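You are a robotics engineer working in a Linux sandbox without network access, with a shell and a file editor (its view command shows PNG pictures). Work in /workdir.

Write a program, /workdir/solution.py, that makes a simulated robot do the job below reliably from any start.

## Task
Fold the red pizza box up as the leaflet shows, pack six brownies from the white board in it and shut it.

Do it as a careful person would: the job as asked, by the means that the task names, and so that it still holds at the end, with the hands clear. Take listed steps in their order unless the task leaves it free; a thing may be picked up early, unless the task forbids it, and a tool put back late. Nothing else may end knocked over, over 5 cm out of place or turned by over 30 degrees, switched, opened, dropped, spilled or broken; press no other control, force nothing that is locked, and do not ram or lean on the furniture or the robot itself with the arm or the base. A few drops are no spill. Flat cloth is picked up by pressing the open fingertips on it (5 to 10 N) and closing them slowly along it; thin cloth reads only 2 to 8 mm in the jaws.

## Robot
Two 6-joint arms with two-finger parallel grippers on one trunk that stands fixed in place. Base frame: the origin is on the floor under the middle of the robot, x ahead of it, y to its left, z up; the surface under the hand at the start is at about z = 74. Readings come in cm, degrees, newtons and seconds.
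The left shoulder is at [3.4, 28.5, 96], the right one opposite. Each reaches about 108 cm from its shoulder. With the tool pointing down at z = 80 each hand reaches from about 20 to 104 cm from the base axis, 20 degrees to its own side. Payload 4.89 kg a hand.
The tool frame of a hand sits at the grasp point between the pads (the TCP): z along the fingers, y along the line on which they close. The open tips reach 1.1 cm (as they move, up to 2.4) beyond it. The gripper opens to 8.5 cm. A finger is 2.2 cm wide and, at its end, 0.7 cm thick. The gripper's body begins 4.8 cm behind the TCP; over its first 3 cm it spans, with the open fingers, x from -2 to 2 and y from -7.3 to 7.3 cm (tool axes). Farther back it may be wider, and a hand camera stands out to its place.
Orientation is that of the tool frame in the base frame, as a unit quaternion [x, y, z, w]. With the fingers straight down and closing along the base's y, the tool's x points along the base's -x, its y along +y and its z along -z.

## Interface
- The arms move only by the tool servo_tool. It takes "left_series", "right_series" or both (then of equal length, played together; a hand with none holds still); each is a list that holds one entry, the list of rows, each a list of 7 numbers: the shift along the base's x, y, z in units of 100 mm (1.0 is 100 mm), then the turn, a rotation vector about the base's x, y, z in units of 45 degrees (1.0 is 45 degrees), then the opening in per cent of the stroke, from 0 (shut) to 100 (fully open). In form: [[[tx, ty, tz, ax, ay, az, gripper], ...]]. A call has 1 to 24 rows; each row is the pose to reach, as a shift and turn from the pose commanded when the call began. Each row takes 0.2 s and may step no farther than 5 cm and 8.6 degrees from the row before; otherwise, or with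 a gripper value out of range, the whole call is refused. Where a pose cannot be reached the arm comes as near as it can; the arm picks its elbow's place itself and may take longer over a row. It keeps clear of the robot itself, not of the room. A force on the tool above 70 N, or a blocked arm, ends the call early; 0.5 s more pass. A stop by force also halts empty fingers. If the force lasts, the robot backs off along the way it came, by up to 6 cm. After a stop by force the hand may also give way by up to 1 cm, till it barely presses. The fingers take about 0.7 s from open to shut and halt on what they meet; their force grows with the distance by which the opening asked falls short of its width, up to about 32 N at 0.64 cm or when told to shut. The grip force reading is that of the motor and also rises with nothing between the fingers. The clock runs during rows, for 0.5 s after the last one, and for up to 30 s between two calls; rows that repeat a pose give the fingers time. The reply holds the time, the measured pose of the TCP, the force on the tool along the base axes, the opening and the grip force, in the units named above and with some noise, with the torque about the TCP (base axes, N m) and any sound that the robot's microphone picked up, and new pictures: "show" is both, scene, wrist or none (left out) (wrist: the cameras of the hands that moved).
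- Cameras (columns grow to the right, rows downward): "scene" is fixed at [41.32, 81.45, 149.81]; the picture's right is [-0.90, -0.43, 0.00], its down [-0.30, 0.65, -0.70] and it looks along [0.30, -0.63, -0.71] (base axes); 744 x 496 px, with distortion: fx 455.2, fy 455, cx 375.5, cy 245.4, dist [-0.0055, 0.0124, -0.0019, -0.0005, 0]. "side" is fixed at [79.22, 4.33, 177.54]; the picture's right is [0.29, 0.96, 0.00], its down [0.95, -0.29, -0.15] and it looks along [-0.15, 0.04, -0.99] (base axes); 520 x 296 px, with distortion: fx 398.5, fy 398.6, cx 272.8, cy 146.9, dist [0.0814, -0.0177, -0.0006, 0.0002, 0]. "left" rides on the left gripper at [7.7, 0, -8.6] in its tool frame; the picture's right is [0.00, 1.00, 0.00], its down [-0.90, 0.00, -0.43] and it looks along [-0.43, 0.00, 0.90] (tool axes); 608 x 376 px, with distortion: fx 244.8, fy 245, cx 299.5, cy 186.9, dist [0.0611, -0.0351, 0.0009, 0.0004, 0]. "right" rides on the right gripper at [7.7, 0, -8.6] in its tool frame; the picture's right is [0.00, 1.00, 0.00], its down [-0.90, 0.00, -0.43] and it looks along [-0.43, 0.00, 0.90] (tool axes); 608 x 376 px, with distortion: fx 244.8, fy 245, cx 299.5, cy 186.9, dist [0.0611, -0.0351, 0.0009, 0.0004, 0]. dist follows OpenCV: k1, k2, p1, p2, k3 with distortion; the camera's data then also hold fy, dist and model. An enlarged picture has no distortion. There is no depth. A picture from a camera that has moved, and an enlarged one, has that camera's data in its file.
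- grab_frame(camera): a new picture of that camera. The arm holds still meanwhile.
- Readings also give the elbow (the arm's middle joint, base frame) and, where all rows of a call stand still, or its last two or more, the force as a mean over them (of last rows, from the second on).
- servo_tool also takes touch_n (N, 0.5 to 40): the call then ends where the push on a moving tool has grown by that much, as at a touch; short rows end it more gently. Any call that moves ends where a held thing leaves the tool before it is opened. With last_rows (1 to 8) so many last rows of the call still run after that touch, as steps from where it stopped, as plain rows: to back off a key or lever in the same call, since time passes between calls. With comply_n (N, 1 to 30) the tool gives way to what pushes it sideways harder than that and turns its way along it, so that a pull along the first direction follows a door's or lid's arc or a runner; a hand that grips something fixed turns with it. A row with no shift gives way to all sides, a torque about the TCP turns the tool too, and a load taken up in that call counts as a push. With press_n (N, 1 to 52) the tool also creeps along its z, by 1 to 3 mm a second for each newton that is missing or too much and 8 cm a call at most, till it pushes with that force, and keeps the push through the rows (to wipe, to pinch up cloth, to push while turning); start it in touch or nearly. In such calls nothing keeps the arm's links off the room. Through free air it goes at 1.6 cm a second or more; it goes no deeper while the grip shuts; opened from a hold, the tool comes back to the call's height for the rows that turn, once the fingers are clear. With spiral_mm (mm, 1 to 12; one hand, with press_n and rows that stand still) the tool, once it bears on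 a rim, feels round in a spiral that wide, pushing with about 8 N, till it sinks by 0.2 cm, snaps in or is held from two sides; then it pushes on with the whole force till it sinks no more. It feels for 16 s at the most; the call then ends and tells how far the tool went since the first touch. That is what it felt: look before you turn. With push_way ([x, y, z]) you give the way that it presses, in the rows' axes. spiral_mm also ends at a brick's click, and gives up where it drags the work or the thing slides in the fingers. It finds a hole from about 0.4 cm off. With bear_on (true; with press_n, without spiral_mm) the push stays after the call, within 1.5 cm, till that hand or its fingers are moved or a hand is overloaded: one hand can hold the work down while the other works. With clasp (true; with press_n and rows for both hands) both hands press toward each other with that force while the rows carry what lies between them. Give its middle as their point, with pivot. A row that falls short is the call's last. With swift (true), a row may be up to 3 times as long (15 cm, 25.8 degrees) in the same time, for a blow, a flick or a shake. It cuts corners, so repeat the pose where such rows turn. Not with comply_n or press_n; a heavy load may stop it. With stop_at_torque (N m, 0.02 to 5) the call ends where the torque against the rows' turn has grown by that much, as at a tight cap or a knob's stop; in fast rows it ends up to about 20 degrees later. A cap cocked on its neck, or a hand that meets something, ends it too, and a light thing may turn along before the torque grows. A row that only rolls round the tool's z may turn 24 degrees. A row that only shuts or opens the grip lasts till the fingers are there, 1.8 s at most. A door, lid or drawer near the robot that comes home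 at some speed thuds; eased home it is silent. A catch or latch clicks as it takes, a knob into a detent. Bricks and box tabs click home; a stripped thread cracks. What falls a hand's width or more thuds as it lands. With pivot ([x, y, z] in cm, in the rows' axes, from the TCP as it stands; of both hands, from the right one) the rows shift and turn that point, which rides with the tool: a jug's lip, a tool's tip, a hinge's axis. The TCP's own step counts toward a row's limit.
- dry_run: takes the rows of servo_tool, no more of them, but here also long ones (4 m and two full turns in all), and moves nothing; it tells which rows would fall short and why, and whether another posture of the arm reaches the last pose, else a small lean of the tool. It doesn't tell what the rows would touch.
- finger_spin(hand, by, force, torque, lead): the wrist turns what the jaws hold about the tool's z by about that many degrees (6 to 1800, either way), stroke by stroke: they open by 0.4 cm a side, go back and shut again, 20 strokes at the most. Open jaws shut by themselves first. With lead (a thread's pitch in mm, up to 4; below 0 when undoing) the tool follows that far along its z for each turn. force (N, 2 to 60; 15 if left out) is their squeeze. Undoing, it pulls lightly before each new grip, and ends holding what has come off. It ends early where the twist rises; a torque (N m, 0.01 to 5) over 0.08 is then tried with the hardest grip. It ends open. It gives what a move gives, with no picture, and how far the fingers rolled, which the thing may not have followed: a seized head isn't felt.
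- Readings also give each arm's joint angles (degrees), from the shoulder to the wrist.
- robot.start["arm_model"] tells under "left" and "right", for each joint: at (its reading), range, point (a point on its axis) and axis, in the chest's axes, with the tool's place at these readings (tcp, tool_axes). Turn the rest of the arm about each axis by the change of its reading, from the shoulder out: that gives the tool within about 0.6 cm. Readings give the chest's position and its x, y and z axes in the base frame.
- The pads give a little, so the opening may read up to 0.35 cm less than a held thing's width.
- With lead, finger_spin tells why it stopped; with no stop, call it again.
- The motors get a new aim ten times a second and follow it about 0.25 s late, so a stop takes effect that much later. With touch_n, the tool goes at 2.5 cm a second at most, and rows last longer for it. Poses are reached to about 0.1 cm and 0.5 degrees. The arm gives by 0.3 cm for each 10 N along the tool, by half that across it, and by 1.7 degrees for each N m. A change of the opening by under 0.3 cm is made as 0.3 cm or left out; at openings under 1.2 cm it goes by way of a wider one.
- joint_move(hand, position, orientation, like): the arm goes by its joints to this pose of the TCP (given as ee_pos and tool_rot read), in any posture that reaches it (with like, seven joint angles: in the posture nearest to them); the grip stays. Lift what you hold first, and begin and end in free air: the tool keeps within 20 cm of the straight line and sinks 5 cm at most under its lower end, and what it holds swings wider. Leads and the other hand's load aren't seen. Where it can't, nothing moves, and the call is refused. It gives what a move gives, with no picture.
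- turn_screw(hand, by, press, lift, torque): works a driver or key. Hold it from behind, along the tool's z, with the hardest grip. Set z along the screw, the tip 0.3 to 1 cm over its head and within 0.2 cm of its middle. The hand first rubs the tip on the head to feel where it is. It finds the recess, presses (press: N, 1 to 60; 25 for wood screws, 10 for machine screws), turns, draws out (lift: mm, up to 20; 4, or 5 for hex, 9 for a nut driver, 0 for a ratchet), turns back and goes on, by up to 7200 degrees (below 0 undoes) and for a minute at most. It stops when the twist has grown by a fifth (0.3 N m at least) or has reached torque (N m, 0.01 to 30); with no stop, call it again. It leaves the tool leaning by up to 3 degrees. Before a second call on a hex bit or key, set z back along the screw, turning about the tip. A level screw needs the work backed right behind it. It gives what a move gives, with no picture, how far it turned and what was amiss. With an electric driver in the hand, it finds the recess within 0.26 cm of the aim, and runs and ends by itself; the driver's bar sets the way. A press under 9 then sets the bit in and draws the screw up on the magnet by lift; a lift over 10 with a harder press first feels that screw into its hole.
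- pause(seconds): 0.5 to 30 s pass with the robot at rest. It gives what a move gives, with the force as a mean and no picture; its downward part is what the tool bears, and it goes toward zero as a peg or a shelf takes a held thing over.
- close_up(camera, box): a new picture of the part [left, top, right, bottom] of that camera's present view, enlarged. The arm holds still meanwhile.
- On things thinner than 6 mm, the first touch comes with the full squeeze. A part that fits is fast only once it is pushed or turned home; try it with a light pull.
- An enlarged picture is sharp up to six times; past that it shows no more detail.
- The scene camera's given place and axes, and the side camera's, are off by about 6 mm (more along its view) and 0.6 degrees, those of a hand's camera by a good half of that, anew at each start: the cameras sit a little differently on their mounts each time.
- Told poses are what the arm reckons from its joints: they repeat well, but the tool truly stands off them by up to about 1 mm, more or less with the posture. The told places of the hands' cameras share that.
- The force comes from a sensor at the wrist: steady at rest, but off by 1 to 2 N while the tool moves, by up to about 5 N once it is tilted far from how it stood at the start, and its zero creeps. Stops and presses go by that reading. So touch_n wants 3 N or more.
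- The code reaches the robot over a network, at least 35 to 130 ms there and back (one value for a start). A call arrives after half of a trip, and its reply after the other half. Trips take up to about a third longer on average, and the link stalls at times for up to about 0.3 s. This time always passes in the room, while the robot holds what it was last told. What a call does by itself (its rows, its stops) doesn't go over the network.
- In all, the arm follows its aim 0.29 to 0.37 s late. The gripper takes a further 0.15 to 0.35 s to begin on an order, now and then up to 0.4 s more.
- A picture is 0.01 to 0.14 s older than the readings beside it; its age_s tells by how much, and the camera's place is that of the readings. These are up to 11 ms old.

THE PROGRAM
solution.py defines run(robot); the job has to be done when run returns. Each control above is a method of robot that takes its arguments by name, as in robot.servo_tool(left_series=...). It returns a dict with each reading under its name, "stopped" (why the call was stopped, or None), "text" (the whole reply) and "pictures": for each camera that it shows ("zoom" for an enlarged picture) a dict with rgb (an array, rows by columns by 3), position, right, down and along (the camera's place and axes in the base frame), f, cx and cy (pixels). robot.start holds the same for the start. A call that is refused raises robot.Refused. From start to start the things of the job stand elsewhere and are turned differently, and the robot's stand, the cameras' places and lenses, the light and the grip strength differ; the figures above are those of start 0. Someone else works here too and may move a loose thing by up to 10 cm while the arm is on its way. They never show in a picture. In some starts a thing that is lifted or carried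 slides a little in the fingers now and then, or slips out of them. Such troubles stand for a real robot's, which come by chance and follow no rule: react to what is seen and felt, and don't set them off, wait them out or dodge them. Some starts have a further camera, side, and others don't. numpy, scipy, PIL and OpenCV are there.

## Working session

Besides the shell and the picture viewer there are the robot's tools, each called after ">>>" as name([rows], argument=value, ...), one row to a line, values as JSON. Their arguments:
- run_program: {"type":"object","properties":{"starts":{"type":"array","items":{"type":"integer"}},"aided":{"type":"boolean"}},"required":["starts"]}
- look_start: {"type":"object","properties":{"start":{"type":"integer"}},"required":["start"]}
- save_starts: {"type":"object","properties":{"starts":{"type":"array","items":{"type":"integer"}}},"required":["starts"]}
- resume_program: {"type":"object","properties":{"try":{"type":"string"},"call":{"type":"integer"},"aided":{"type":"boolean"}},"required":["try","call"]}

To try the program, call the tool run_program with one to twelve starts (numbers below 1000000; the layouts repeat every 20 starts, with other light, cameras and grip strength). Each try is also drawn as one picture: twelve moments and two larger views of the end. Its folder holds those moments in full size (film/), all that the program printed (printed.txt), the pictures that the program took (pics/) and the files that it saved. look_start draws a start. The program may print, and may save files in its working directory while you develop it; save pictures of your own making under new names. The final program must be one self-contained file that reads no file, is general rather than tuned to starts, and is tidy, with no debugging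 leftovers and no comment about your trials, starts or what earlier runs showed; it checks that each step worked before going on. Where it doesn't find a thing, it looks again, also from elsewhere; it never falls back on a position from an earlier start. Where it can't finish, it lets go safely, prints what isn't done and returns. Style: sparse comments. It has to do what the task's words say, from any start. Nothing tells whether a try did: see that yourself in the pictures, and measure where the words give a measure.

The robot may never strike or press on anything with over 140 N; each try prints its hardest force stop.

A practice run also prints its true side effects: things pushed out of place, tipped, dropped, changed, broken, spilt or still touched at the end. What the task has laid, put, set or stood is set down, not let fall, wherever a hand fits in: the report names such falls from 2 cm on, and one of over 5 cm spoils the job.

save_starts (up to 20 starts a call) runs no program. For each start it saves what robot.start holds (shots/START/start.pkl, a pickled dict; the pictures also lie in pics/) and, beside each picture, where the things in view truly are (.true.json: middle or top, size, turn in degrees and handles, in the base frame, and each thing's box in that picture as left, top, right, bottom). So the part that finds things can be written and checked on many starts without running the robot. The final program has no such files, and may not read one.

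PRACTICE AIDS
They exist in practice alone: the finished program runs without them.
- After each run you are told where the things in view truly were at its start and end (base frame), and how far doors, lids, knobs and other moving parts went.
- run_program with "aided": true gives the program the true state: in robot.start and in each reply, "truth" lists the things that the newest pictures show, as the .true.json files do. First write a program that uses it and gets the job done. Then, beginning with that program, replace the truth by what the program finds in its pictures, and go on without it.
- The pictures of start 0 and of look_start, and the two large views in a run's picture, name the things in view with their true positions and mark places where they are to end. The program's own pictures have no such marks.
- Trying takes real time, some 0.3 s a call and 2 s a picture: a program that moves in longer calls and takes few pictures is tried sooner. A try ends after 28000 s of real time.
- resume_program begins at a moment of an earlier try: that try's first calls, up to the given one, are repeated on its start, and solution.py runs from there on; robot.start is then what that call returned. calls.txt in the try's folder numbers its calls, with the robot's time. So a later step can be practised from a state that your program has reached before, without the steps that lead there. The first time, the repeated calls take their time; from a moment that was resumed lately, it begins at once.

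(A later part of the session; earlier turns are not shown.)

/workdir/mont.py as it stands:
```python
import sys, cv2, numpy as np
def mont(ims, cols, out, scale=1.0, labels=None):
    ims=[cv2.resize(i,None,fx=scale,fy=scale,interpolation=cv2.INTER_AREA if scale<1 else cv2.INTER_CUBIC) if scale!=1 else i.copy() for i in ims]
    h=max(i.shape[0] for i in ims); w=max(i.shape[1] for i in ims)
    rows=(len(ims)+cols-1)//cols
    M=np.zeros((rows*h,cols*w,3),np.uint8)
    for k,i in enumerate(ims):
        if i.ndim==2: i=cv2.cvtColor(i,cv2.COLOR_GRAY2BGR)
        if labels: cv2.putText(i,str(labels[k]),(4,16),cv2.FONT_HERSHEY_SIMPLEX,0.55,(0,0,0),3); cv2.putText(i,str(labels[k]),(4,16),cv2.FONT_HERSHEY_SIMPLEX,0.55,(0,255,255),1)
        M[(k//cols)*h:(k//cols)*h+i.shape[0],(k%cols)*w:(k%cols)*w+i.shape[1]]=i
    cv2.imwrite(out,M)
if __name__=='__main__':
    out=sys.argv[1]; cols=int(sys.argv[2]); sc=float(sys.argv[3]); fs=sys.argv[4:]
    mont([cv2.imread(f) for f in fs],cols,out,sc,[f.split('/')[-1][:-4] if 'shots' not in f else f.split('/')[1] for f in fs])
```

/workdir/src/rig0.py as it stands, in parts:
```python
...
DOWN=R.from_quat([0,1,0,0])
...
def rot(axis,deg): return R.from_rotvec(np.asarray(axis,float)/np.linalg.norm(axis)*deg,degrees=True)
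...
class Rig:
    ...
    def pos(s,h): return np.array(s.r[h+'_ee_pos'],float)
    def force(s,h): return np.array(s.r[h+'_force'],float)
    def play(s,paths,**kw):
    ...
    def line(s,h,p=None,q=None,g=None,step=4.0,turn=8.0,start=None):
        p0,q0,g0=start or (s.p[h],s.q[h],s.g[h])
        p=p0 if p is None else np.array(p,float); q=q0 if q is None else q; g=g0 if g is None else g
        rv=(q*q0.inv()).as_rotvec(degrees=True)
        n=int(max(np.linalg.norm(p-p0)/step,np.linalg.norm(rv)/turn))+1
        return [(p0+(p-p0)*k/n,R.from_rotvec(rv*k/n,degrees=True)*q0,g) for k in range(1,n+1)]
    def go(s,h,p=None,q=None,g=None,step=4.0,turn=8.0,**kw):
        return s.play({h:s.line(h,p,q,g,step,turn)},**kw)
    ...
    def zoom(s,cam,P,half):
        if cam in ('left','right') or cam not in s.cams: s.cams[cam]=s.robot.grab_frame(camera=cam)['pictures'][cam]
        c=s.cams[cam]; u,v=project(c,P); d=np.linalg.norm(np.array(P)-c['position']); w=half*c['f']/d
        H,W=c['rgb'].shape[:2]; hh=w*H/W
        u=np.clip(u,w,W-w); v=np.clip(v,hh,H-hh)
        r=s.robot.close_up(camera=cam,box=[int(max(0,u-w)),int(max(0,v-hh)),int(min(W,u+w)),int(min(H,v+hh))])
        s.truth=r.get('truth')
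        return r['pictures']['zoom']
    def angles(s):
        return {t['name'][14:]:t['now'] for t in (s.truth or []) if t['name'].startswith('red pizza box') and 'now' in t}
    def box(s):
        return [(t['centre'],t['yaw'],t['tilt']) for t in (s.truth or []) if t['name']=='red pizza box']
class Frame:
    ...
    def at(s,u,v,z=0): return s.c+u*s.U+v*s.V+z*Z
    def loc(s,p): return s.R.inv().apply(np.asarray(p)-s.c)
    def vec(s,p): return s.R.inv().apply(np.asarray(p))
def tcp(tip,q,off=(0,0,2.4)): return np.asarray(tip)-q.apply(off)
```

View /workdir/v/a.png

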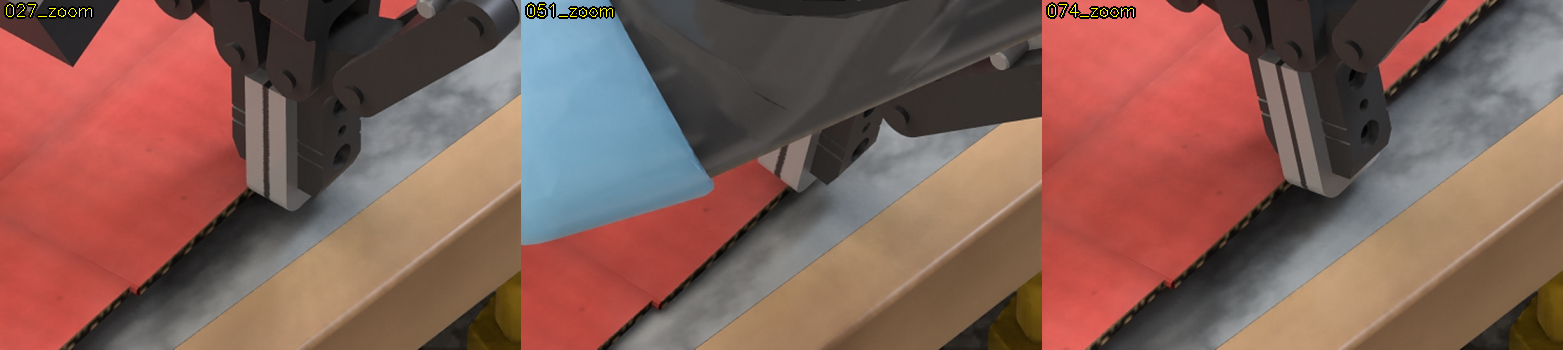

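```bash
cd /workdir; cat > src/e4.py <<'EOF'
def run(robot):
    g=Rig(robot)
    B=Frame([68.6,15.7],7.3)
    qr=B.R*rot([1,0,0],35)*rot(Z,90)*DOWN
    ql=B.R*rot([0,1,0],5)*rot(Z,-90)*DOWN
    off=(0,0.7,2.4)
    g.play({'left':g.line('left',B.at(-15.8,3,12),ql,0),'right':g.line('right',tcp(B.at(2,-5,8),qr),qr,0)})
    g.go('right',tcp(B.at(2,-5,1.5),qr))
    g.go('right',tcp(B.at(2,-5,-0.5),qr),step=0.3,touch_n=5)
    g.play({'right':g.line('right')*8},press_n=35,bear_on=True,push_way=[0,0,-1])
    f=open('log.txt','w')
    def pr(tag):
        F=B.vec(g.force('left')); t=B.loc(g.pos('left')+g.q['left'].apply(off))
        print(tag,'F',F,'tip',t,'tq %.1f'%(-F[2]*(-9.65-t[0])-F[0]*(t[2])),'FRz',g.force('right')[2],file=f)
    g.go('left',tcp(B.at(-15.0,3,1),ql,off),ql)
    g.go('left',tcp(B.at(-15.0,3,-0.5),ql,off),step=0.2,touch_n=3); pr('table')
    g.go('left',g.p['left']+[0,0,0.02])
    for k in range(12):
        g.play({'left':g.line('left',g.p['left']+B.U*0.1)*3}); 
        if B.vec(g.force('left'))[0]<-9: break
    pr('in')
    p0=g.p['left'].copy(); L=4.8
    def pt(a):
        sq=np.interp(a,[0,45,90],[0,0.0,0.5]); a=np.radians(a); return p0+B.U*(L-(L-sq)*np.cos(a))+Z*(L-sq)*np.sin(a)
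    a0=0
    for a in [5,10,15,20,30,45,60,75,90,105,120]:
        g.play({'left':[(pt(x),ql,0) for x in list(np.linspace(a0,a,5))+[a,a]]}); a0=a
        pr(a)
        g.zoom('scene',B.at(-10,3,2),14); print('   ',g.angles().get('left side'),g.box(),file=f)
    g.go('left',g.p['left']+Z*2-B.U*5)
    g.go('left',g.p['left']+Z*5)
    g.zoom('scene',B.at(-8,0,2),16); print(g.angles(),file=f)
    robot.pause(seconds=20)
    g.zoom('scene',B.at(-8,0,2),16); print(g.angles(),file=f)
    f.close()
EOF
cat src/rig0.py src/e4.py > solution.py
```

```text
(no output)
```

>>> run_program(starts=[4], aided=true)

```text
start 4: the program ran to its end; ended at 75 s after 45 calls; force stops 0; side effects: cake box is still touched; picture: runs/008_start4/film.png
truly, at the start (base frame, cm): red pizza box middle [68.6, 15.7, 74.1], turned 7.0 degrees; brownie middle [71.5, -24.5, 76.2], turned 86.0 degrees; red pizza box inside top [68.5, 15.9, 74.3], turned 7.0 degrees; brownie middle [64.7, -15.4, 76.2], turned 79.0 degrees; brownie middle [63.5, -23.3, 76.2], turned 76.0 degrees; brownie middle [80.5, -17.8, 76.2], turned 84.0 degrees; brownie middle [72.6, -16.6, 76.2], turned 83.0 degrees; brownie middle [79.4, -25.7, 76.2], turned 77.0 degrees; skinning box right clip middle [56.7, -42.5, 74.6], turned to 0.0 degrees (shut 0.0, open 90.0); skinning box front clip middle [67.0, -35.1, 74.6], turned to 0.0 degrees (shut 0.0, open 90.0); red pizza box left side middle [56.6, 14.2, 74.1], turned to 0.0 degrees (shut 90.0, open 0.0); skinning box lid middle [67.0, -42.5, 75.7], turned -180.0 degrees; white board middle [72.0, -20.6, 74.5], turned -99.0 degrees; red pizza box left back ear middle [55.0, 26.6, 74.1], turned to 0.0 degrees (shut 90.0, open 0.0);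 red pizza box left front ear middle [58.2, 1.6, 74.1], turned to -0.0 degrees (shut 90.0, open 0.0); skinning box back clip middle [67.0, -49.9, 74.6], turned to 0.0 degrees (shut 0.0, open 90.0)
truly, at the end (base frame, cm): red pizza box middle [68.8, 15.8, 74.1], turned 7.0 degrees; brownie middle [71.5, -24.5, 76.2], turned 86.0 degrees; red pizza box inside top [68.8, 16.0, 74.3], turned 7.0 degrees; brownie middle [64.7, -15.4, 76.2], turned 79.0 degrees; brownie middle [63.5, -23.3, 76.2], turned 76.0 degrees; brownie middle [80.5, -17.8, 76.2], turned 84.0 degrees; brownie middle [72.6, -16.6, 76.2], turned 83.0 degrees; brownie middle [79.4, -25.7, 76.2], turned 77.0 degrees; red pizza box front wall middle [70.4, 3.3, 74.2], turned to 0.0 degrees (shut 90.0, open 0.0); red pizza box wall top middle [70.7, 0.6, 74.2], turned to -0.0 degrees (shut 90.0, open 0.0); red pizza box inner wall middle [71.1, -2.1, 74.2], turned to -0.0 degrees (shut 90.0, open 0.0); red pizza box right front ear middle [82.4, 4.7, 74.2], turned to 0.0 degrees (shut 90.0, open 0.0); red pizza box right side middle [80.8, 17.3, 74.1], turned to 0.0 degrees (shut 90.0, open 0.0); red pizza box left side middle [56.8, 14.3, 74.1], turned to 0.0 degrees (shut 90.0, open 0.0); red pizza box left front ear middle [58.4, 1.6, 74.2], turned to 0.0 degrees (shut 90.0, open 0.0); red pizza box left back ear middle [55.3, 26.7, 74.2], turned to 0.0 degrees (shut 90.0, open 0.0)
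truly, parts that move: skinning box right clip turns from 0 (shut) to 90 (open) degrees: 0 at the start, 0 to 0 on the way, 0 at the end; skinning box front clip turns from 0 (shut) to 90 (open) degrees: 0 at the start, 0 to 0 on the way, 0 at the end; red pizza box left side turns from 90 (shut) to 0 (open) degrees: 0 at the start, 0 to 7.5 on the way, 0 at the end; red pizza box left back ear turns from 90 (shut) to 0 (open) degrees: 0 at the start, 0 to 0 on the way, 0 at the end; red pizza box left front ear turns from 90 (shut) to 0 (open) degrees: -0 at the start, -0 to -0 on the way, 0 at the end; skinning box back clip turns from 0 (shut) to 90 (open) degrees: 0 at the start, 0 to 0 on the way, 0 at the end; red pizza box front wall turns from 90 (shut) to 0 (open) degrees: -0 at the start, -0 to -0 on the way, 0 at the end; red pizza box wall top turns from 90 (shut) to 0 (open) degrees: -0 at the start, -0 to -0 on the way, -0 at the end
```

```bash
cd /workdir; d=$(ls -d runs/*/ | tail -1); cat $d/log.txt | cut -c1-300 ; python3 mont.py v/a.png 5 0.45 $d/pics/*zoom.png
```

```text
table F [-0.66 -1.23  2.1 ] tip [-15.     3.07  -0.06] tq -11.3 FRz 34.1
in F [-9.23  0.38  2.5 ] tip [-14.14   3.04  -0.04] tq -11.6 FRz 33.9
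5 F [-7.28  1.44 -1.7 ] tip [-14.12   3.02   0.27] tq 9.5 FRz 34.3
    3.5 [([68.7, 15.8, 74.1], 7.0, 0)]
10 F [-6.14  0.89 -3.1 ] tip [-14.06   3.04   0.61] tq 17.4 FRz 34.7
    7.5 [([68.8, 15.8, 74.1], 7.0, 0)]
15 F [-0.22 -0.17 -0.5 ] tip [-13.7    3.03   1.18] tq 2.3 FRz 35.1
    0.0 [([68.8, 15.8, 74.1], 7.0, 0)]
20 F [-0.27  0.24 -0.6 ] tip [-13.59   2.95   1.59] tq 2.8 FRz 34.8
    0.0 [([68.8, 15.8, 74.1], 7.0, 0)]
30 F [-0.17  0.22 -0.7 ] tip [-13.26   2.98   2.36] tq 2.9 FRz 34.5
    0.0 [([68.8, 15.8, 74.1], 7.0, 0)]
45 F [-0.26 -0.47 -0.5 ] tip [-12.47   3.03   3.38] tq 2.3 FRz 35.0
    0.0 [([68.8, 15.8, 74.1], 7.0, 0)]
60 F [-0.61 -0.02 -0.5 ] tip [-11.42   3.01   4.  ] tq 3.3 FRz 34.5
    0.0 [([68.8, 15.8, 74.1], 7.0, 0)]
75 F [-0.66  0.39 -0.1 ] tip [-10.3    2.99   4.29] tq 2.9 FRz 35.3
    0.0 [([68.8, 15.8, 74.1], 7.0, 0)]
90 F [-0.58  0.18  0.  ] tip [-9.06  2.97  4.3 ] tq 2.5 FRz 34.9
    0.0 [([68.8, 15.8, 74.1], 7.0, 0)]
105 F [-0.09  0.11 -0.1 ] tip [-8.01  3.    4.12] tq 0.2 FRz 34.6
    0.0 [([68.8, 15.8, 74.1], 7.0, 0)]
120 F [-0.28  0.14 -0.4 ] tip [-6.95  2.98  3.7 ] tq -0.0 FRz 34.8
    0.0 [([68.8, 15.8, 74.1], 7.0, 0)]
{'front wall': 0.0, 'wall top': -0.0, 'inner wall': -0.0, 'right front ear': 0.0, 'right side': 0.0, 'left side': 0.0, 'left front ear': 0.0, 'left back ear': 0.0}
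{'front wall': 0.0, 'wall top': -0.0, 'inner wall': -0.0, 'right front ear': 0.0, 'right side': 0.0, 'left side': 0.0, 'left front ear': 0.0, 'left back ear': 0.0}
```

View /workdir/v/a.png

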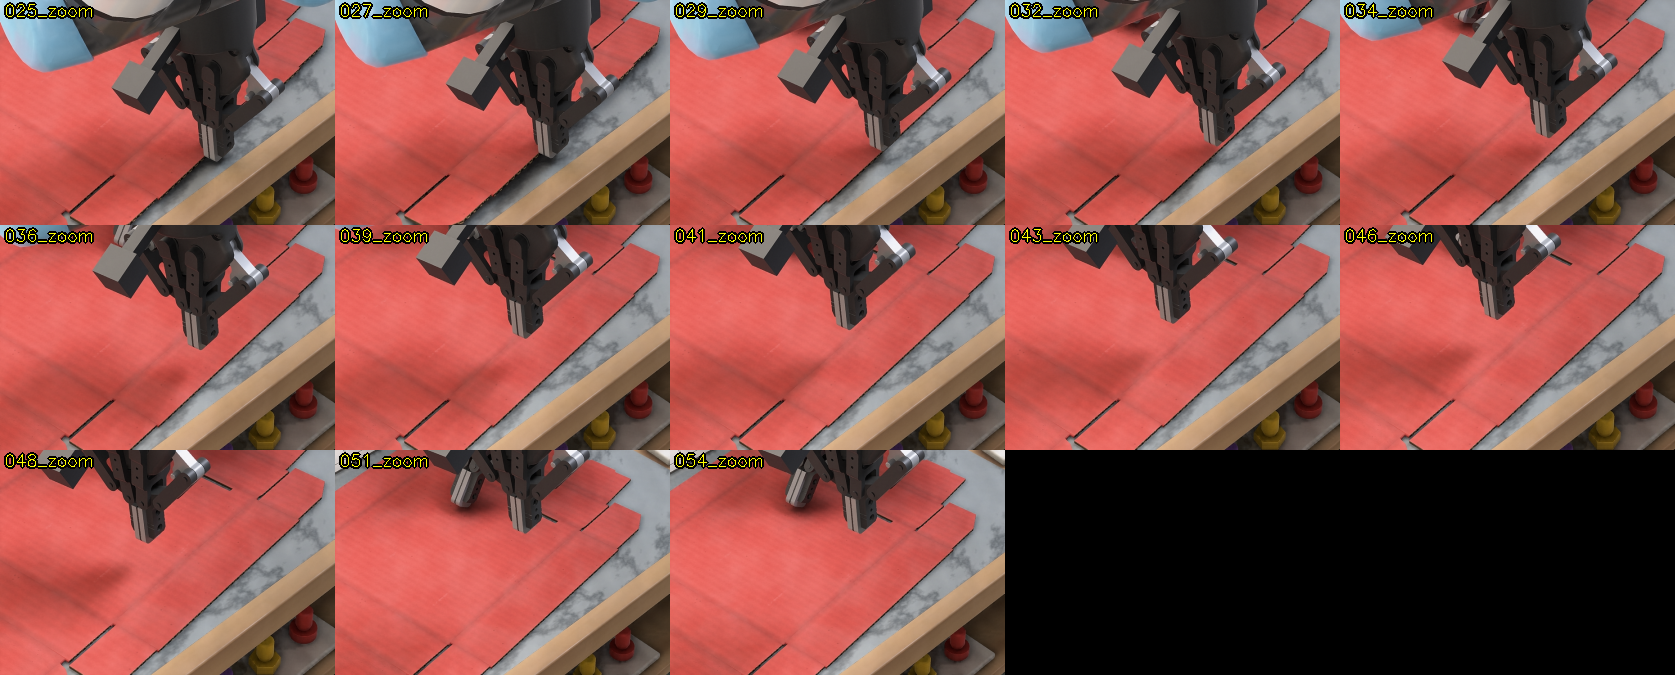

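```bash
cd /workdir; cat > src/e5.py <<'EOF'
def run(robot):
    g=Rig(robot)
    B=Frame([68.6,15.7],7.3)
    qr=B.R*rot([1,0,0],30)*rot(Z,90)*DOWN
    Q=lambda t:B.R*rot([0,1,0],t)*rot(Z,-90)*DOWN
    ql=Q(3)
    off=(0,0.7,2.4)
    g.play({'left':g.line('left',B.at(-15.8,0,12),ql,0),'right':g.line('right',tcp(B.at(3,-3,8),qr),qr,0)})
    g.go('right',tcp(B.at(3,-3,1.5),qr))
    g.go('right',tcp(B.at(3,-3,-0.5),qr),step=0.3,touch_n=5)
    g.play({'right':g.line('right')*8},press_n=45,bear_on=True,push_way=[0,0,-1])
    f=open('log.txt','w')
    def pr(tag):
        F=B.vec(g.force('left')); t=B.loc(g.pos('left')+g.q['left'].apply(off))
        print(tag,'F',F,'tip',t,'tq %.1f'%(-F[2]*(-9.65-t[0])-F[0]*(t[2])),'FRz',g.force('right')[2],g.r['stopped'],file=f)
    g.go('left',tcp(B.at(-15.0,0,1),ql,off),ql)
    g.go('left',tcp(B.at(-15.0,0,-0.5),ql,off),step=0.2,touch_n=3); pr('table')
    g.go('left',g.p['left']+[0,0,0.0])
    for k in range(12):
        g.play({'left':g.line('left',g.p['left']+B.U*0.15)*3}); 
        if B.vec(g.force('left'))[0]<-15: break
    pr('in')
    t0=g.p['left']+ql.apply(off); L=4.8; sq=0
    def pose(a):
        q=Q(np.interp(a,[0,10,30,60],[3,0,-15,-15])); a=np.radians(a); return tcp(t0+B.U*(L-(L-sq)*np.cos(a))+Z*(L-sq)*np.sin(a),q,off),q,0
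    a0=0
    for a in [5,10,15,20,25,30,37,45,60,75,90,105,120]:
        g.play({'left':[pose(x) for x in list(np.linspace(a0,a,4))+[a,a]]}); a0=a
        pr(a)
        F=B.vec(g.force('left')); N=-F[0]*np.cos(np.radians(a))+F[2]*np.sin(np.radians(a))
        sq+=np.clip((np.interp(a,[0,30,60],[16,16,6])-N)*0.025,-0.2,0.2)
        g.zoom('scene',B.at(-10,0,2),14); print('   N %.1f'%N,g.angles().get('left side'),g.box(),file=f)
    g.go('left',g.p['left']+Z*2-B.U*5)
    g.go('left',g.p['left']+Z*5)
    g.zoom('scene',B.at(-8,0,2),16); print(g.angles(),file=f)
    robot.pause(seconds=20)
    g.zoom('scene',B.at(-8,0,2),16); print(g.angles(),file=f)
    f.close()
EOF
cat src/rig0.py src/e5.py > solution.py
```

```text
(no output)
```

>>> run_program(starts=[4], aided=true)

```text
start 4: the program ran to its end; ended at 75 s after 48 calls; force stops 0; side effects: cake box is still touched; picture: runs/009_start4/film.png
truly, at the start (base frame, cm): red pizza box middle [68.6, 15.7, 74.1], turned 7.0 degrees; brownie middle [71.5, -24.5, 76.2], turned 86.0 degrees; red pizza box inside top [68.5, 15.9, 74.3], turned 7.0 degrees; brownie middle [64.7, -15.4, 76.2], turned 79.0 degrees; brownie middle [63.5, -23.3, 76.2], turned 76.0 degrees; brownie middle [80.5, -17.8, 76.2], turned 84.0 degrees; brownie middle [72.6, -16.6, 76.2], turned 83.0 degrees; brownie middle [79.4, -25.7, 76.2], turned 77.0 degrees; skinning box right clip middle [56.7, -42.5, 74.6], turned to 0.0 degrees (shut 0.0, open 90.0); skinning box front clip middle [67.0, -35.1, 74.6], turned to 0.0 degrees (shut 0.0, open 90.0); red pizza box left side middle [56.6, 14.2, 74.1], turned to 0.0 degrees (shut 90.0, open 0.0); skinning box lid middle [67.0, -42.5, 75.7], turned -180.0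 degrees; white board middle [72.0, -20.6, 74.5], turned -99.0 degrees; red pizza box left back ear middle [55.0, 26.6, 74.1], turned to 0.0 degrees (shut 90.0, open 0.0); red pizza box left front ear middle [58.2, 1.6, 74.1], turned to -0.0 degrees (shut 90.0, open 0.0); skinning box back clip middle [67.0, -49.9, 74.6], turned to 0.0 degrees (shut 0.0, open 90.0)
truly, at the end (base frame, cm): red pizza box middle [69.1, 15.8, 74.1], turned 7.0 degrees; brownie middle [71.5, -24.5, 76.2], turned 86.0 degrees; red pizza box inside top [69.1, 16.0, 74.3], turned 7.0 degrees; brownie middle [64.7, -15.4, 76.2], turned 79.0 degrees; brownie middle [63.5, -23.3, 76.2], turned 76.0 degrees; brownie middle [80.5, -17.8, 76.2], turned 84.0 degrees; brownie middle [72.6, -16.6, 76.2], turned 83.0 degrees; brownie middle [79.4, -25.7, 76.2], turned 77.0 degrees; red pizza box front wall middle [70.6, 3.3, 74.2], turned to 0.1 degrees (shut 90.0, open 0.0); red pizza box right side middle [81.0, 17.3, 74.1], turned to 0.1 degrees (shut 90.0, open 0.0); red pizza box left side middle [58.4, 14.5, 76.3], turned to 63.3 degrees (shut 90.0, open 0.0); red pizza box wall top middle [71.0, 0.6, 74.2], turned to -0.0 degrees (shut 90.0, open 0.0); red pizza box right front ear middle [82.6, 4.7, 74.2], turned to 0.0 degrees (shut 90.0, open 0.0); red pizza box inner wall middle [71.3, -2.0, 74.2], turned to -0.0 degrees (shut 90.0, open 0.0); red pizza box left front ear middle [60.0, 1.9, 76.3], turned to 0.0 degrees (shut 90.0, open 0.0); red pizza box left back ear middle [56.9, 26.9, 76.3], turned to 0.0 degrees (shut 90.0, open 0.0)
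truly, parts that move: skinning box right clip turns from 0 (shut) to 90 (open) degrees: 0 at the start, 0 to 0 on the way, 0 at the end; skinning box front clip turns from 0 (shut) to 90 (open) degrees: 0 at the start, 0 to 0 on the way, 0 at the end; red pizza box left side turns from 90 (shut) to 0 (open) degrees: 0 at the start, 0 to 123.8 on the way, 63.3 at the end; red pizza box left back ear turns from 90 (shut) to 0 (open) degrees: 0 at the start, 0 to 0 on the way, 0 at the end; red pizza box left front ear turns from 90 (shut) to 0 (open) degrees: -0 at the start, -0 to -0 on the way, 0 at the end; skinning box back clip turns from 0 (shut) to 90 (open) degrees: 0 at the start, 0 to 0 on the way, 0 at the end; red pizza box front wall turns from 90 (shut) to 0 (open) degrees: -0 at the start, -0 to 0.1 on the way, 0.1 at the end; red pizza box right side turns from 90 (shut) to 0 (open) degrees: 0 at the start, 0 to 0.1 on the way, 0.1 at the end
```

```bash
cd /workdir; d=$(ls -d runs/*/ | tail -1); cat $d/log.txt | cut -c1-300 ; python3 mont.py v/a.png 5 0.45 $d/pics/*zoom.png
```

```text
table F [-0.13 -0.99  1.4 ] tip [-15.03   0.06  -0.02] tq -7.5 FRz 44.2 stopped in row 8 (left hand): the force on the tool changed by as much as was asked; the commanded pose now lies on the row's line, as far along as the tool got
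in F [-15.8    1.82   3.8 ] tip [-13.99   0.08  -0.01] tq -16.7 FRz 43.7 None
5 F [-12.65   2.02  -0.6 ] tip [-13.92   0.07   0.19] tq 5.0 FRz 44.0 None
   N 12.5 2.6 [([68.8, 15.8, 74.1], 7.0, 0)]
10 F [-11.78   2.52  -2.3 ] tip [-13.83   0.07   0.63] tq 17.0 FRz 43.8 None
   N 11.2 7.5 [([68.9, 15.8, 74.1], 7.0, 0)]
15 F [-14.88   1.1   -1.8 ] tip [-13.66   0.12   0.92] tq 20.9 FRz 43.1 None
   N 13.9 11.3 [([69.0, 15.8, 74.1], 7.0, 0)]
20 F [-16.7    2.64  -2.  ] tip [-13.52   0.11   1.26] tq 28.8 FRz 43.1 None
   N 15.0 15.1 [([69.0, 15.8, 74.1], 7.0, 0)]
25 F [-16.18   2.78  -0.4 ] tip [-13.35   0.09   1.68] tq 28.7 FRz 42.6 None
   N 14.5 20.1 [([69.0, 15.8, 74.1], 7.0, 0)]
30 F [-17.14   3.1    1.4 ] tip [-13.14   0.1    2.12] tq 31.5 FRz 42.7 None
   N 15.5 25.7 [([69.0, 15.8, 74.1], 7.0, 0)]
37 F [-17.17   4.52   4.2 ] tip [-12.8    0.09   2.67] tq 32.7 FRz 42.7 None
   N 16.2 33.6 [([69.1, 15.8, 74.1], 7.0, 0)]
45 F [-14.64   2.18   6.3 ] tip [-12.38   0.11   3.28] tq 30.9 FRz 42.5 None
   N 14.8 42.3 [([69.1, 15.8, 74.1], 7.0, 0)]
60 F [-10.66   2.58   7.  ] tip [-11.28   0.09   4.21] tq 33.5 FRz 42.9 None
   N 11.4 60.0 [([69.1, 15.8, 74.1], 7.0, 0)]
75 F [-6.22  1.    5.8 ] tip [-10.     0.05   4.79] tq 27.8 FRz 43.2 None
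   N 7.2 76.3 [([69.1, 15.8, 74.1], 7.0, 0)]
90 F [-5.13  1.67  4.5 ] tip [-8.79  0.06  4.95] tq 29.3 FRz 43.0 None
   N 4.5 91.1 [([69.1, 15.8, 74.1], 7.0, 0)]
105 F [-3.88  0.4   2.8 ] tip [-7.54  0.03  4.62] tq 23.8 FRz 43.2 None
   N 1.7 109.1 [([69.1, 15.8, 74.1], 7.0, 0)]
120 F [-3.73 -1.54  3.2 ] tip [-6.48 -0.    4.07] tq 25.3 FRz 43.0 None
   N 0.9 123.8 [([69.1, 15.8, 74.1], 7.0, 0)]
{'front wall': 0.0, 'right side': 0.1, 'left side': 63.3, 'wall top': -0.0, 'right front ear': 0.0, 'inner wall': -0.0, 'left front ear': 0.0, 'left back ear': 0.0}
{'front wall': 0.1, 'right side': 0.1, 'left side': 63.3, 'wall top': -0.0, 'right front ear': 0.0, 'inner wall': -0.0, 'left front ear': 0.0, 'left back ear': 0.0}
```

View /workdir/v/a.png

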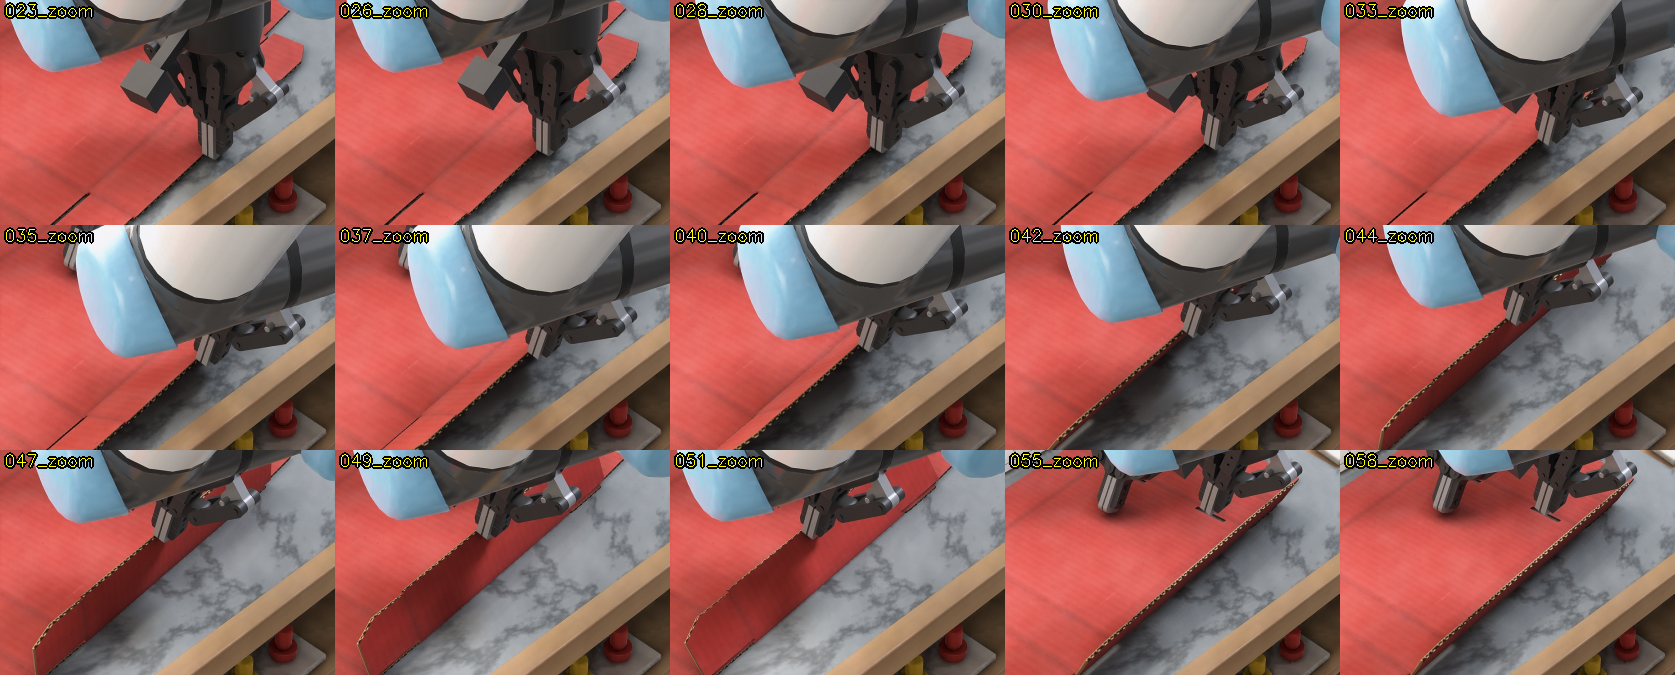

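```bash
cd /workdir; cat > src/e6.py <<'EOF'
def run(robot):
    g=Rig(robot); g.r=robot.pause(seconds=0.5)
    g.g={'left':0,'right':0}
    B=Frame([69.1,15.8],7.3)
    Q=lambda t:B.R*rot([0,1,0],t)*rot(Z,-90)*DOWN
    ql=Q(-10)
    off=(0,0.7,2.4)
    f=open('log.txt','w')
    def pr(tag):
        F=B.vec(g.force('left')); t=B.loc(g.pos('left')+g.q['left'].apply(off))
        print(tag,'F',F,'tip',t,'tq %.1f'%(-F[2]*(-9.65-t[0])-F[0]*(t[2]-0.15)),'FRz',g.force('right')[2],g.r['stopped'],file=f)
    def pose(a,r=4.0):
        a=np.radians(a); return tcp(B.at(-9.65-r*np.cos(a)-0.15*np.sin(a),0,0.15+r*np.sin(a)-0.15*np.cos(a)),ql,off),ql,0
    def look(tag):
        g.zoom('scene',B.at(-10,0,2),14); print('   ',tag,g.angles().get('left side'),g.box(),file=f)
    g.go('left',tcp(B.at(-14.5,0,7),ql,off),ql)
    g.go('left',pose(30)[0]-B.U*1.5)
    g.go('left',pose(30)[0])
    a0=30
    def arc(a,st=8):
        nonlocal a0
        g.play({'left':[pose(x) for x in list(np.linspace(a0,a,int(abs(a-a0)/st)+2))+[a,a]]}); a0=a
    for a in (100,110,124): arc(a); pr(a); look('at')
    arc(30); look('rest')
    for top in (140,155,170):
        arc(top); pr(top); look('at')
        arc(110); pr(110)
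        arc(30); look('rest')
    arc(170); robot.pause(seconds=15); arc(30); look('rest after hold')
    arc(180); pr(180); look('at'); arc(30); look('rest')
    f.close()
EOF
cat src/rig0.py src/e6.py > solution.py
```

```text
(no output)
```

>>> resume_program(try="009_start4", call=47, aided=true)

```text
start 4: the program ran to its end; ended at 158 s after 36 calls; force stops 0; side effects: cake box is still touched; picture: runs/010_start4/film.png
truly, at the start (base frame, cm): red pizza box middle [68.6, 15.7, 74.1], turned 7.0 degrees; brownie middle [71.5, -24.5, 76.2], turned 86.0 degrees; red pizza box inside top [68.5, 15.9, 74.3], turned 7.0 degrees; brownie middle [64.7, -15.4, 76.2], turned 79.0 degrees; brownie middle [63.5, -23.3, 76.2], turned 76.0 degrees; brownie middle [80.5, -17.8, 76.2], turned 84.0 degrees; brownie middle [72.6, -16.6, 76.2], turned 83.0 degrees; brownie middle [79.4, -25.7, 76.2], turned 77.0 degrees; skinning box right clip middle [56.7, -42.5, 74.6], turned to 0.0 degrees (shut 0.0, open 90.0); skinning box front clip middle [67.0, -35.1, 74.6], turned to 0.0 degrees (shut 0.0, open 90.0); red pizza box left side middle [56.6, 14.2, 74.1], turned to 0.0 degrees (shut 90.0, open 0.0); skinning box lid middle [67.0, -42.5, 75.7], turned -180.0 degrees; white board middle [72.0, -20.6, 74.5], turned -99.0 degrees; red pizza box left back ear middle [55.0, 26.6, 74.1], turned to 0.0 degrees (shut 90.0, open 0.0); red pizza box left front ear middle [58.2, 1.6, 74.1], turned to -0.0 degrees (shut 90.0, open 0.0); skinning box back clip middle [67.0, -49.9, 74.6], turned to 0.0 degrees (shut 0.0, open 90.0)
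truly, at the end (base frame, cm): red pizza box middle [69.1, 15.8, 74.1], turned 7.0 degrees; brownie middle [71.5, -24.5, 76.2], turned 86.0 degrees; red pizza box inside top [69.1, 16.0, 74.3], turned 7.0 degrees; brownie middle [64.7, -15.4, 76.2], turned 79.0 degrees; brownie middle [63.5, -23.3, 76.2], turned 76.0 degrees; brownie middle [80.5, -17.8, 76.2], turned 84.0 degrees; brownie middle [72.6, -16.6, 76.2], turned 83.0 degrees; brownie middle [79.4, -25.7, 76.2], turned 77.0 degrees; red pizza box left side middle [59.8, 14.7, 76.6], turned to 96.0 degrees (shut 90.0, open 0.0); red pizza box front wall middle [70.6, 3.3, 74.2], turned to 0.1 degrees (shut 90.0, open 0.0); red pizza box right side middle [81.1, 17.3, 74.2], turned to 0.1 degrees (shut 90.0, open 0.0); red pizza box wall top middle [71.0, 0.6, 74.2], turned to -0.0 degrees (shut 90.0, open 0.0); red pizza box left front ear middle [59.2, 2.6, 76.8], turned to -44.3 degrees (shut 90.0, open 0.0); red pizza box left back ear middle [56.5, 26.1, 76.7], turned to -44.3 degrees (shut 90.0, open 0.0); red pizza box right front ear middle [82.6, 4.7, 74.2], turned to 0.0 degrees (shut 90.0, open 0.0); red pizza box inner wall middle [71.3, -2.0, 74.2], turned to -0.0 degrees (shut 90.0, open 0.0)
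truly, parts that move: skinning box right clip turns from 0 (shut) to 90 (open) degrees: 0 at the start, 0 to 0 on the way, 0 at the end; skinning box front clip turns from 0 (shut) to 90 (open) degrees: 0 at the start, 0 to 0 on the way, 0 at the end; red pizza box left side turns from 90 (shut) to 0 (open) degrees: 0 at the start, 0 to 161.5 on the way, 96 at the end; red pizza box left back ear turns from 90 (shut) to 0 (open) degrees: 0 at the start, -78.9 to 0 on the way, -44.3 at the end; red pizza box left front ear turns from 90 (shut) to 0 (open) degrees: -0 at the start, -78.9 to -0 on the way, -44.3 at the end; skinning box back clip turns from 0 (shut) to 90 (open) degrees: 0 at the start, 0 to 0 on the way, 0 at the end; red pizza box front wall turns from 90 (shut) to 0 (open) degrees: -0 at the start, -0 to 0.1 on the way, 0.1 at the end; red pizza box right side turns from 90 (shut) to 0 (open) degrees: 0 at the start, 0 to 0.1 on the way, 0.1 at the end
```

```bash
cd /workdir; d=$(ls -d runs/*/ | tail -1); echo $d; cat $d/log.txt | cut -c1-300 ; python3 mont.py v/a.png 5 0.45 $d/pics/*zoom.png
```

```text
runs/010_start4/
100 F [-3.4   0.23  0.  ] tip [-9.14  0.    4.14] tq 13.6 FRz 43.3 None
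    at 101.8 [([69.1, 15.8, 74.1], 7.0, 0)]
110 F [-3.61  0.16  0.  ] tip [-8.43  0.    3.96] tq 13.7 FRz 43.2 None
    at 110.3 [([69.1, 15.8, 74.1], 7.0, 0)]
124 F [-4.14  1.54  1.1 ] tip [-7.57 -0.03  3.64] tq 16.7 FRz 42.9 None
    at 121.4 [([69.1, 15.8, 74.1], 7.0, 0)]
    rest 66.4 [([69.1, 15.8, 74.1], 7.0, 0)]
140 F [-4.91  1.03  3.6 ] tip [-6.77 -0.04  3.01] tq 24.4 FRz 43.0 None
    at 134.6 [([69.1, 15.8, 74.1], 7.0, 0)]
110 F [-0.9   0.82  2.5 ] tip [-8.43  0.    4.08] tq 6.6 FRz 43.2 None
    rest 40.3 [([69.1, 15.8, 74.1], 7.0, 0)]
155 F [-6.    1.98 12.9 ] tip [-6.27 -0.03  2.48] tq 57.6 FRz 44.6 None
    at 144.1 [([69.1, 15.8, 74.1], 7.0, 0)]
110 F [-0.86 -0.39  0.3 ] tip [-8.47  0.01  4.02] tq 3.7 FRz 45.2 None
    rest 79.3 [([69.1, 15.8, 74.1], 7.0, 0)]
170 F [-6.17  2.2  16.  ] tip [-5.85 -0.07  1.76] tq 70.7 FRz 44.4 None
    at 157.8 [([69.1, 15.8, 74.1], 7.0, 0)]
110 F [-0.57  0.27  0.2 ] tip [-8.46 -0.02  4.02] tq 2.4 FRz 45.3 None
    rest 86.5 [([69.1, 15.8, 74.1], 7.0, 0)]
    rest after hold 95.9 [([69.1, 15.8, 74.1], 7.0, 0)]
180 F [-10.21   2.92  26.9 ] tip [-5.76 -0.04  1.45] tq 117.8 FRz 44.1 None
    at 161.5 [([69.1, 15.8, 74.1], 7.0, 0)]
    rest 96.0 [([69.1, 15.8, 74.1], 7.0, 0)]
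```

```bash
cd /workdir; d=$(ls -d runs/*/ | tail -1); python3 mont.py v/a.png 5 0.5 $d/pics/*zoom.png
```

```text
(no output)
```

View /workdir/v/a.png

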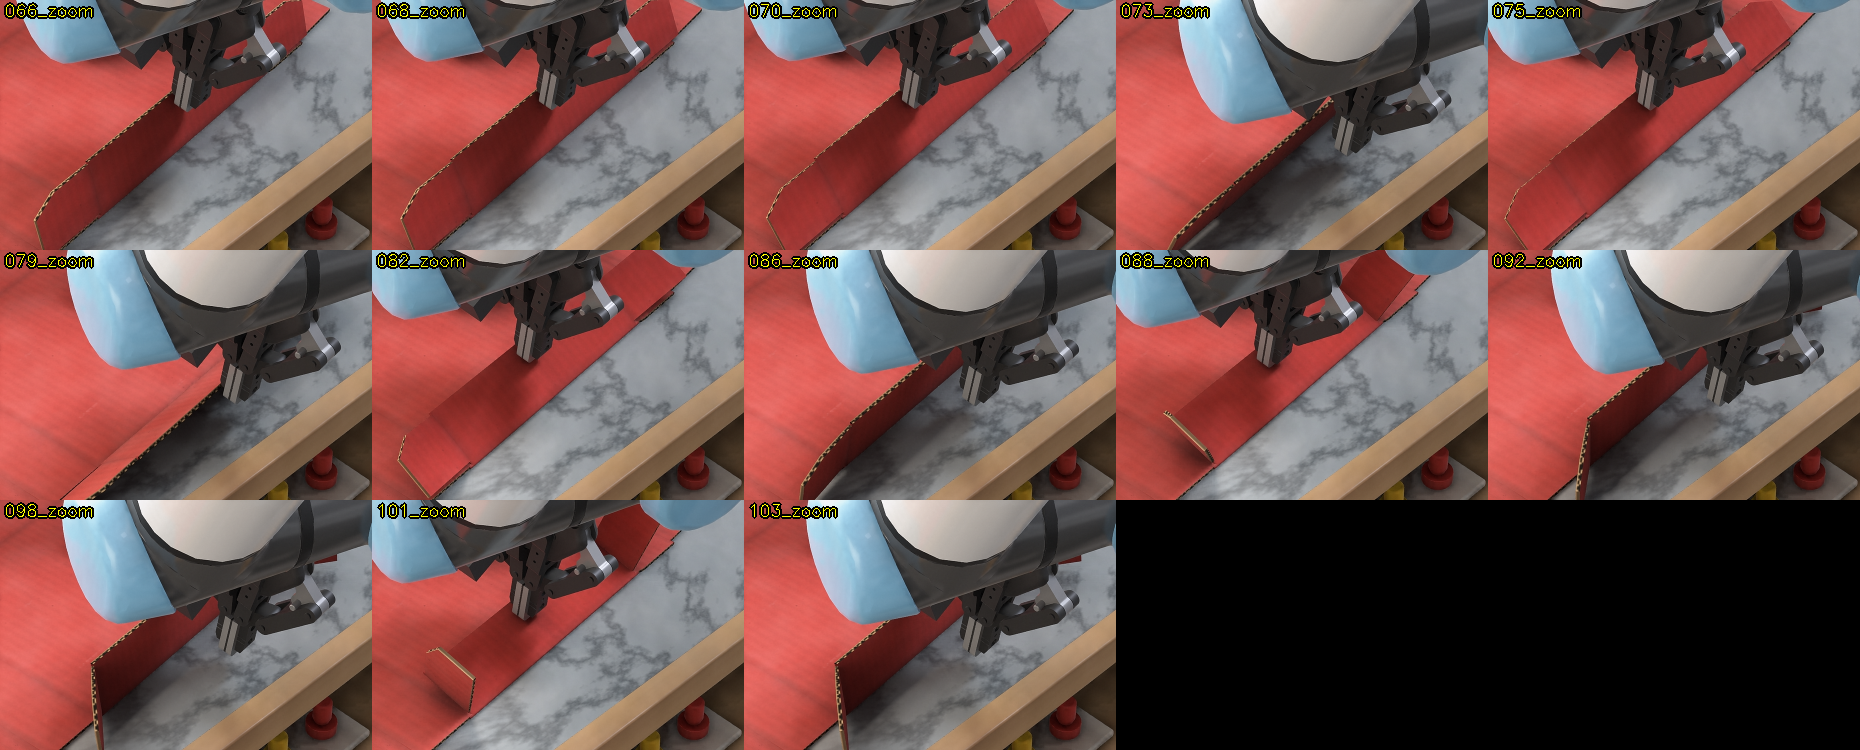

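```bash
cd /workdir; python3 - <<'EOF'
s=open('src/e6.py').read()
i=s.index('    for a in (100,110,124)')
s=s[:i].replace('r=4.0','r=3.6')+'''    for hold in (0,5,10,20,40,80,160):
        arc(131); pr(hold); look('at')
        while hold>0:
            g.r=robot.pause(seconds=min(hold,30)); hold-=30
        pr('end')
        arc(50); look('rest')
    for k in range(2):
        robot.pause(seconds=30); look('later')
    f.close()
'''
open('src/e7.py','w').write(s)
EOF
cat src/rig0.py src/e7.py > solution.py
```

```text
(no output)
```

>>> resume_program(try="009_start4", call=47, aided=true)

```text
start 4: the program ran to its end; ended at 514 s after 51 calls; force stops 0; side effects: cake box is still touched; picture: runs/011_start4/film.png
truly, at the start (base frame, cm): red pizza box middle [68.6, 15.7, 74.1], turned 7.0 degrees; brownie middle [71.5, -24.5, 76.2], turned 86.0 degrees; red pizza box inside top [68.5, 15.9, 74.3], turned 7.0 degrees; brownie middle [64.7, -15.4, 76.2], turned 79.0 degrees; brownie middle [63.5, -23.3, 76.2], turned 76.0 degrees; brownie middle [80.5, -17.8, 76.2], turned 84.0 degrees; brownie middle [72.6, -16.6, 76.2], turned 83.0 degrees; brownie middle [79.4, -25.7, 76.2], turned 77.0 degrees; skinning box right clip middle [56.7, -42.5, 74.6], turned to 0.0 degrees (shut 0.0, open 90.0); skinning box front clip middle [67.0, -35.1, 74.6], turned to 0.0 degrees (shut 0.0, open 90.0); red pizza box left side middle [56.6, 14.2, 74.1], turned to 0.0 degrees (shut 90.0, open 0.0); skinning box lid middle [67.0, -42.5, 75.7], turned -180.0 degrees; white board middle [72.0, -20.6, 74.5], turned -99.0 degrees; red pizza box left back ear middle [55.0, 26.6, 74.1], turned to 0.0 degrees (shut 90.0, open 0.0); red pizza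 box left front ear middle [58.2, 1.6, 74.1], turned to -0.0 degrees (shut 90.0, open 0.0); skinning box back clip middle [67.0, -49.9, 74.6], turned to 0.0 degrees (shut 0.0, open 90.0)
truly, at the end (base frame, cm): red pizza box middle [69.1, 15.9, 74.1], turned 7.0 degrees; brownie middle [71.5, -24.5, 76.2], turned 86.0 degrees; red pizza box inside top [69.1, 16.0, 74.3], turned 7.0 degrees; brownie middle [64.7, -15.4, 76.2], turned 79.0 degrees; brownie middle [63.5, -23.3, 76.2], turned 76.0 degrees; brownie middle [80.5, -17.8, 76.2], turned 84.0 degrees; brownie middle [72.6, -16.6, 76.2], turned 83.0 degrees; brownie middle [79.4, -25.7, 76.2], turned 77.0 degrees; red pizza box left side middle [58.9, 14.6, 76.5], turned to 75.2 degrees (shut 90.0, open 0.0); red pizza box front wall middle [70.6, 3.4, 74.2], turned to 0.1 degrees (shut 90.0, open 0.0); red pizza box right side middle [81.1, 17.3, 74.2], turned to 0.2 degrees (shut 90.0, open 0.0); red pizza box wall top middle [70.9, 0.6, 74.2], turned to -0.0 degrees (shut 90.0, open 0.0); red pizza box right front ear middle [82.6, 4.7, 74.2], turned to 0.1 degrees (shut 90.0, open 0.0); red pizza box left back ear middle [57.4, 27.0, 76.5], turned to 0.0 degrees (shut 90.0, open 0.0); red pizza box left front ear middle [60.4, 2.0, 76.5], turned to 0.0 degrees (shut 90.0, open 0.0); red pizza box inner wall middle [71.3, -2.0, 74.2], turned to -0.0 degrees (shut 90.0, open 0.0)
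truly, parts that move: skinning box right clip turns from 0 (shut) to 90 (open) degrees: 0 at the start, 0 to 0 on the way, 0 at the end; skinning box front clip turns from 0 (shut) to 90 (open) degrees: 0 at the start, 0 to 0 on the way, 0 at the end; red pizza box left side turns from 90 (shut) to 0 (open) degrees: 0 at the start, 0 to 126.9 on the way, 75.2 at the end; red pizza box left back ear turns from 90 (shut) to 0 (open) degrees: 0 at the start, 0 to 0 on the way, 0 at the end; red pizza box left front ear turns from 90 (shut) to 0 (open) degrees: -0 at the start, -0 to -0 on the way, 0 at the end; skinning box back clip turns from 0 (shut) to 90 (open) degrees: 0 at the start, 0 to 0 on the way, 0 at the end; red pizza box front wall turns from 90 (shut) to 0 (open) degrees: 0.1 at the start, 0.1 to 0.1 on the way, 0.1 at the end; red pizza box right side turns from 90 (shut) to 0 (open) degrees: 0.1 at the start, 0.1 to 0.2 on the way, 0.2 at the end
```

```bash
cd /workdir; d=$(ls -d runs/*/ | tail -1); echo $d; cat $d/log.txt | cut -c1-300
```

```text
runs/011_start4/
0 F [-5.21  0.26  1.  ] tip [-7.45 -0.01  3.06] tq 17.3 FRz 42.8 None
    at 126.9 [([69.1, 15.8, 74.1], 7.0, 0)]
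end F [-5.21  0.26  1.  ] tip [-7.45 -0.01  3.06] tq 17.3 FRz 42.8 None
    rest 68.8 [([69.1, 15.8, 74.1], 7.0, 0)]
5 F [-3.89  0.3   2.4 ] tip [-7.44 -0.    3.08] tq 16.7 FRz 43.0 None
    at 126.7 [([69.1, 15.8, 74.1], 7.0, 0)]
end F [-4.09  0.32  2.5 ] tip [-7.44 -0.    3.07] tq 17.5 FRz 43.1 None
    rest 74.5 [([69.1, 15.8, 74.1], 7.0, 0)]
10 F [-3.66 -0.24  2.4 ] tip [-7.45 -0.04  3.09] tq 16.0 FRz 43.3 None
    at 126.7 [([69.1, 15.8, 74.1], 7.0, 0)]
end F [-3.55 -0.15  2.6 ] tip [-7.45 -0.04  3.09] tq 16.1 FRz 43.2 None
    rest 75.1 [([69.1, 15.8, 74.1], 7.0, 0)]
20 F [-4.  -0.5  2.6] tip [-7.41 -0.02  3.08] tq 17.5 FRz 43.5 None
    at 126.8 [([69.1, 15.8, 74.1], 7.0, 0)]
end F [-3.52  0.05  2.8 ] tip [-7.39 -0.01  3.08] tq 16.6 FRz 43.4 None
    rest 75.2 [([69.1, 15.8, 74.1], 7.0, 0)]
40 F [-3.31 -0.68  2.1 ] tip [-7.44 -0.03  3.11] tq 14.4 FRz 43.4 None
    at 126.3 [([69.1, 15.8, 74.1], 7.0, 0)]
end F [-3.29 -0.49  2.  ] tip [-7.43 -0.03  3.11] tq 14.2 FRz 43.2 None
    rest 75.2 [([69.1, 15.8, 74.1], 7.0, 0)]
80 F [-4.48 -1.14  2.3 ] tip [-7.39 -0.03  3.07] tq 18.3 FRz 43.3 None
    at 126.9 [([69.1, 15.8, 74.1], 7.0, 0)]
end F [-4.08 -0.38  2.3 ] tip [-7.36 -0.    3.07] tq 17.2 FRz 43.1 None
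    rest 75.2 [([69.1, 15.9, 74.1], 7.0, 0)]
160 F [-4.18  0.43  2.4 ] tip [-7.42  0.01  3.06] tq 17.5 FRz 42.7 None
    at 126.7 [([69.1, 15.9, 74.1], 7.0, 0)]
end F [-3.56  0.56  2.1 ] tip [-7.4   0.    3.06] tq 15.1 FRz 42.7 None
    rest 75.2 [([69.1, 15.9, 74.1], 7.0, 0)]
    later 75.2 [([69.1, 15.9, 74.1], 7.0, 0)]
    later 75.2 [([69.1, 15.9, 74.1], 7.0, 0)]
```

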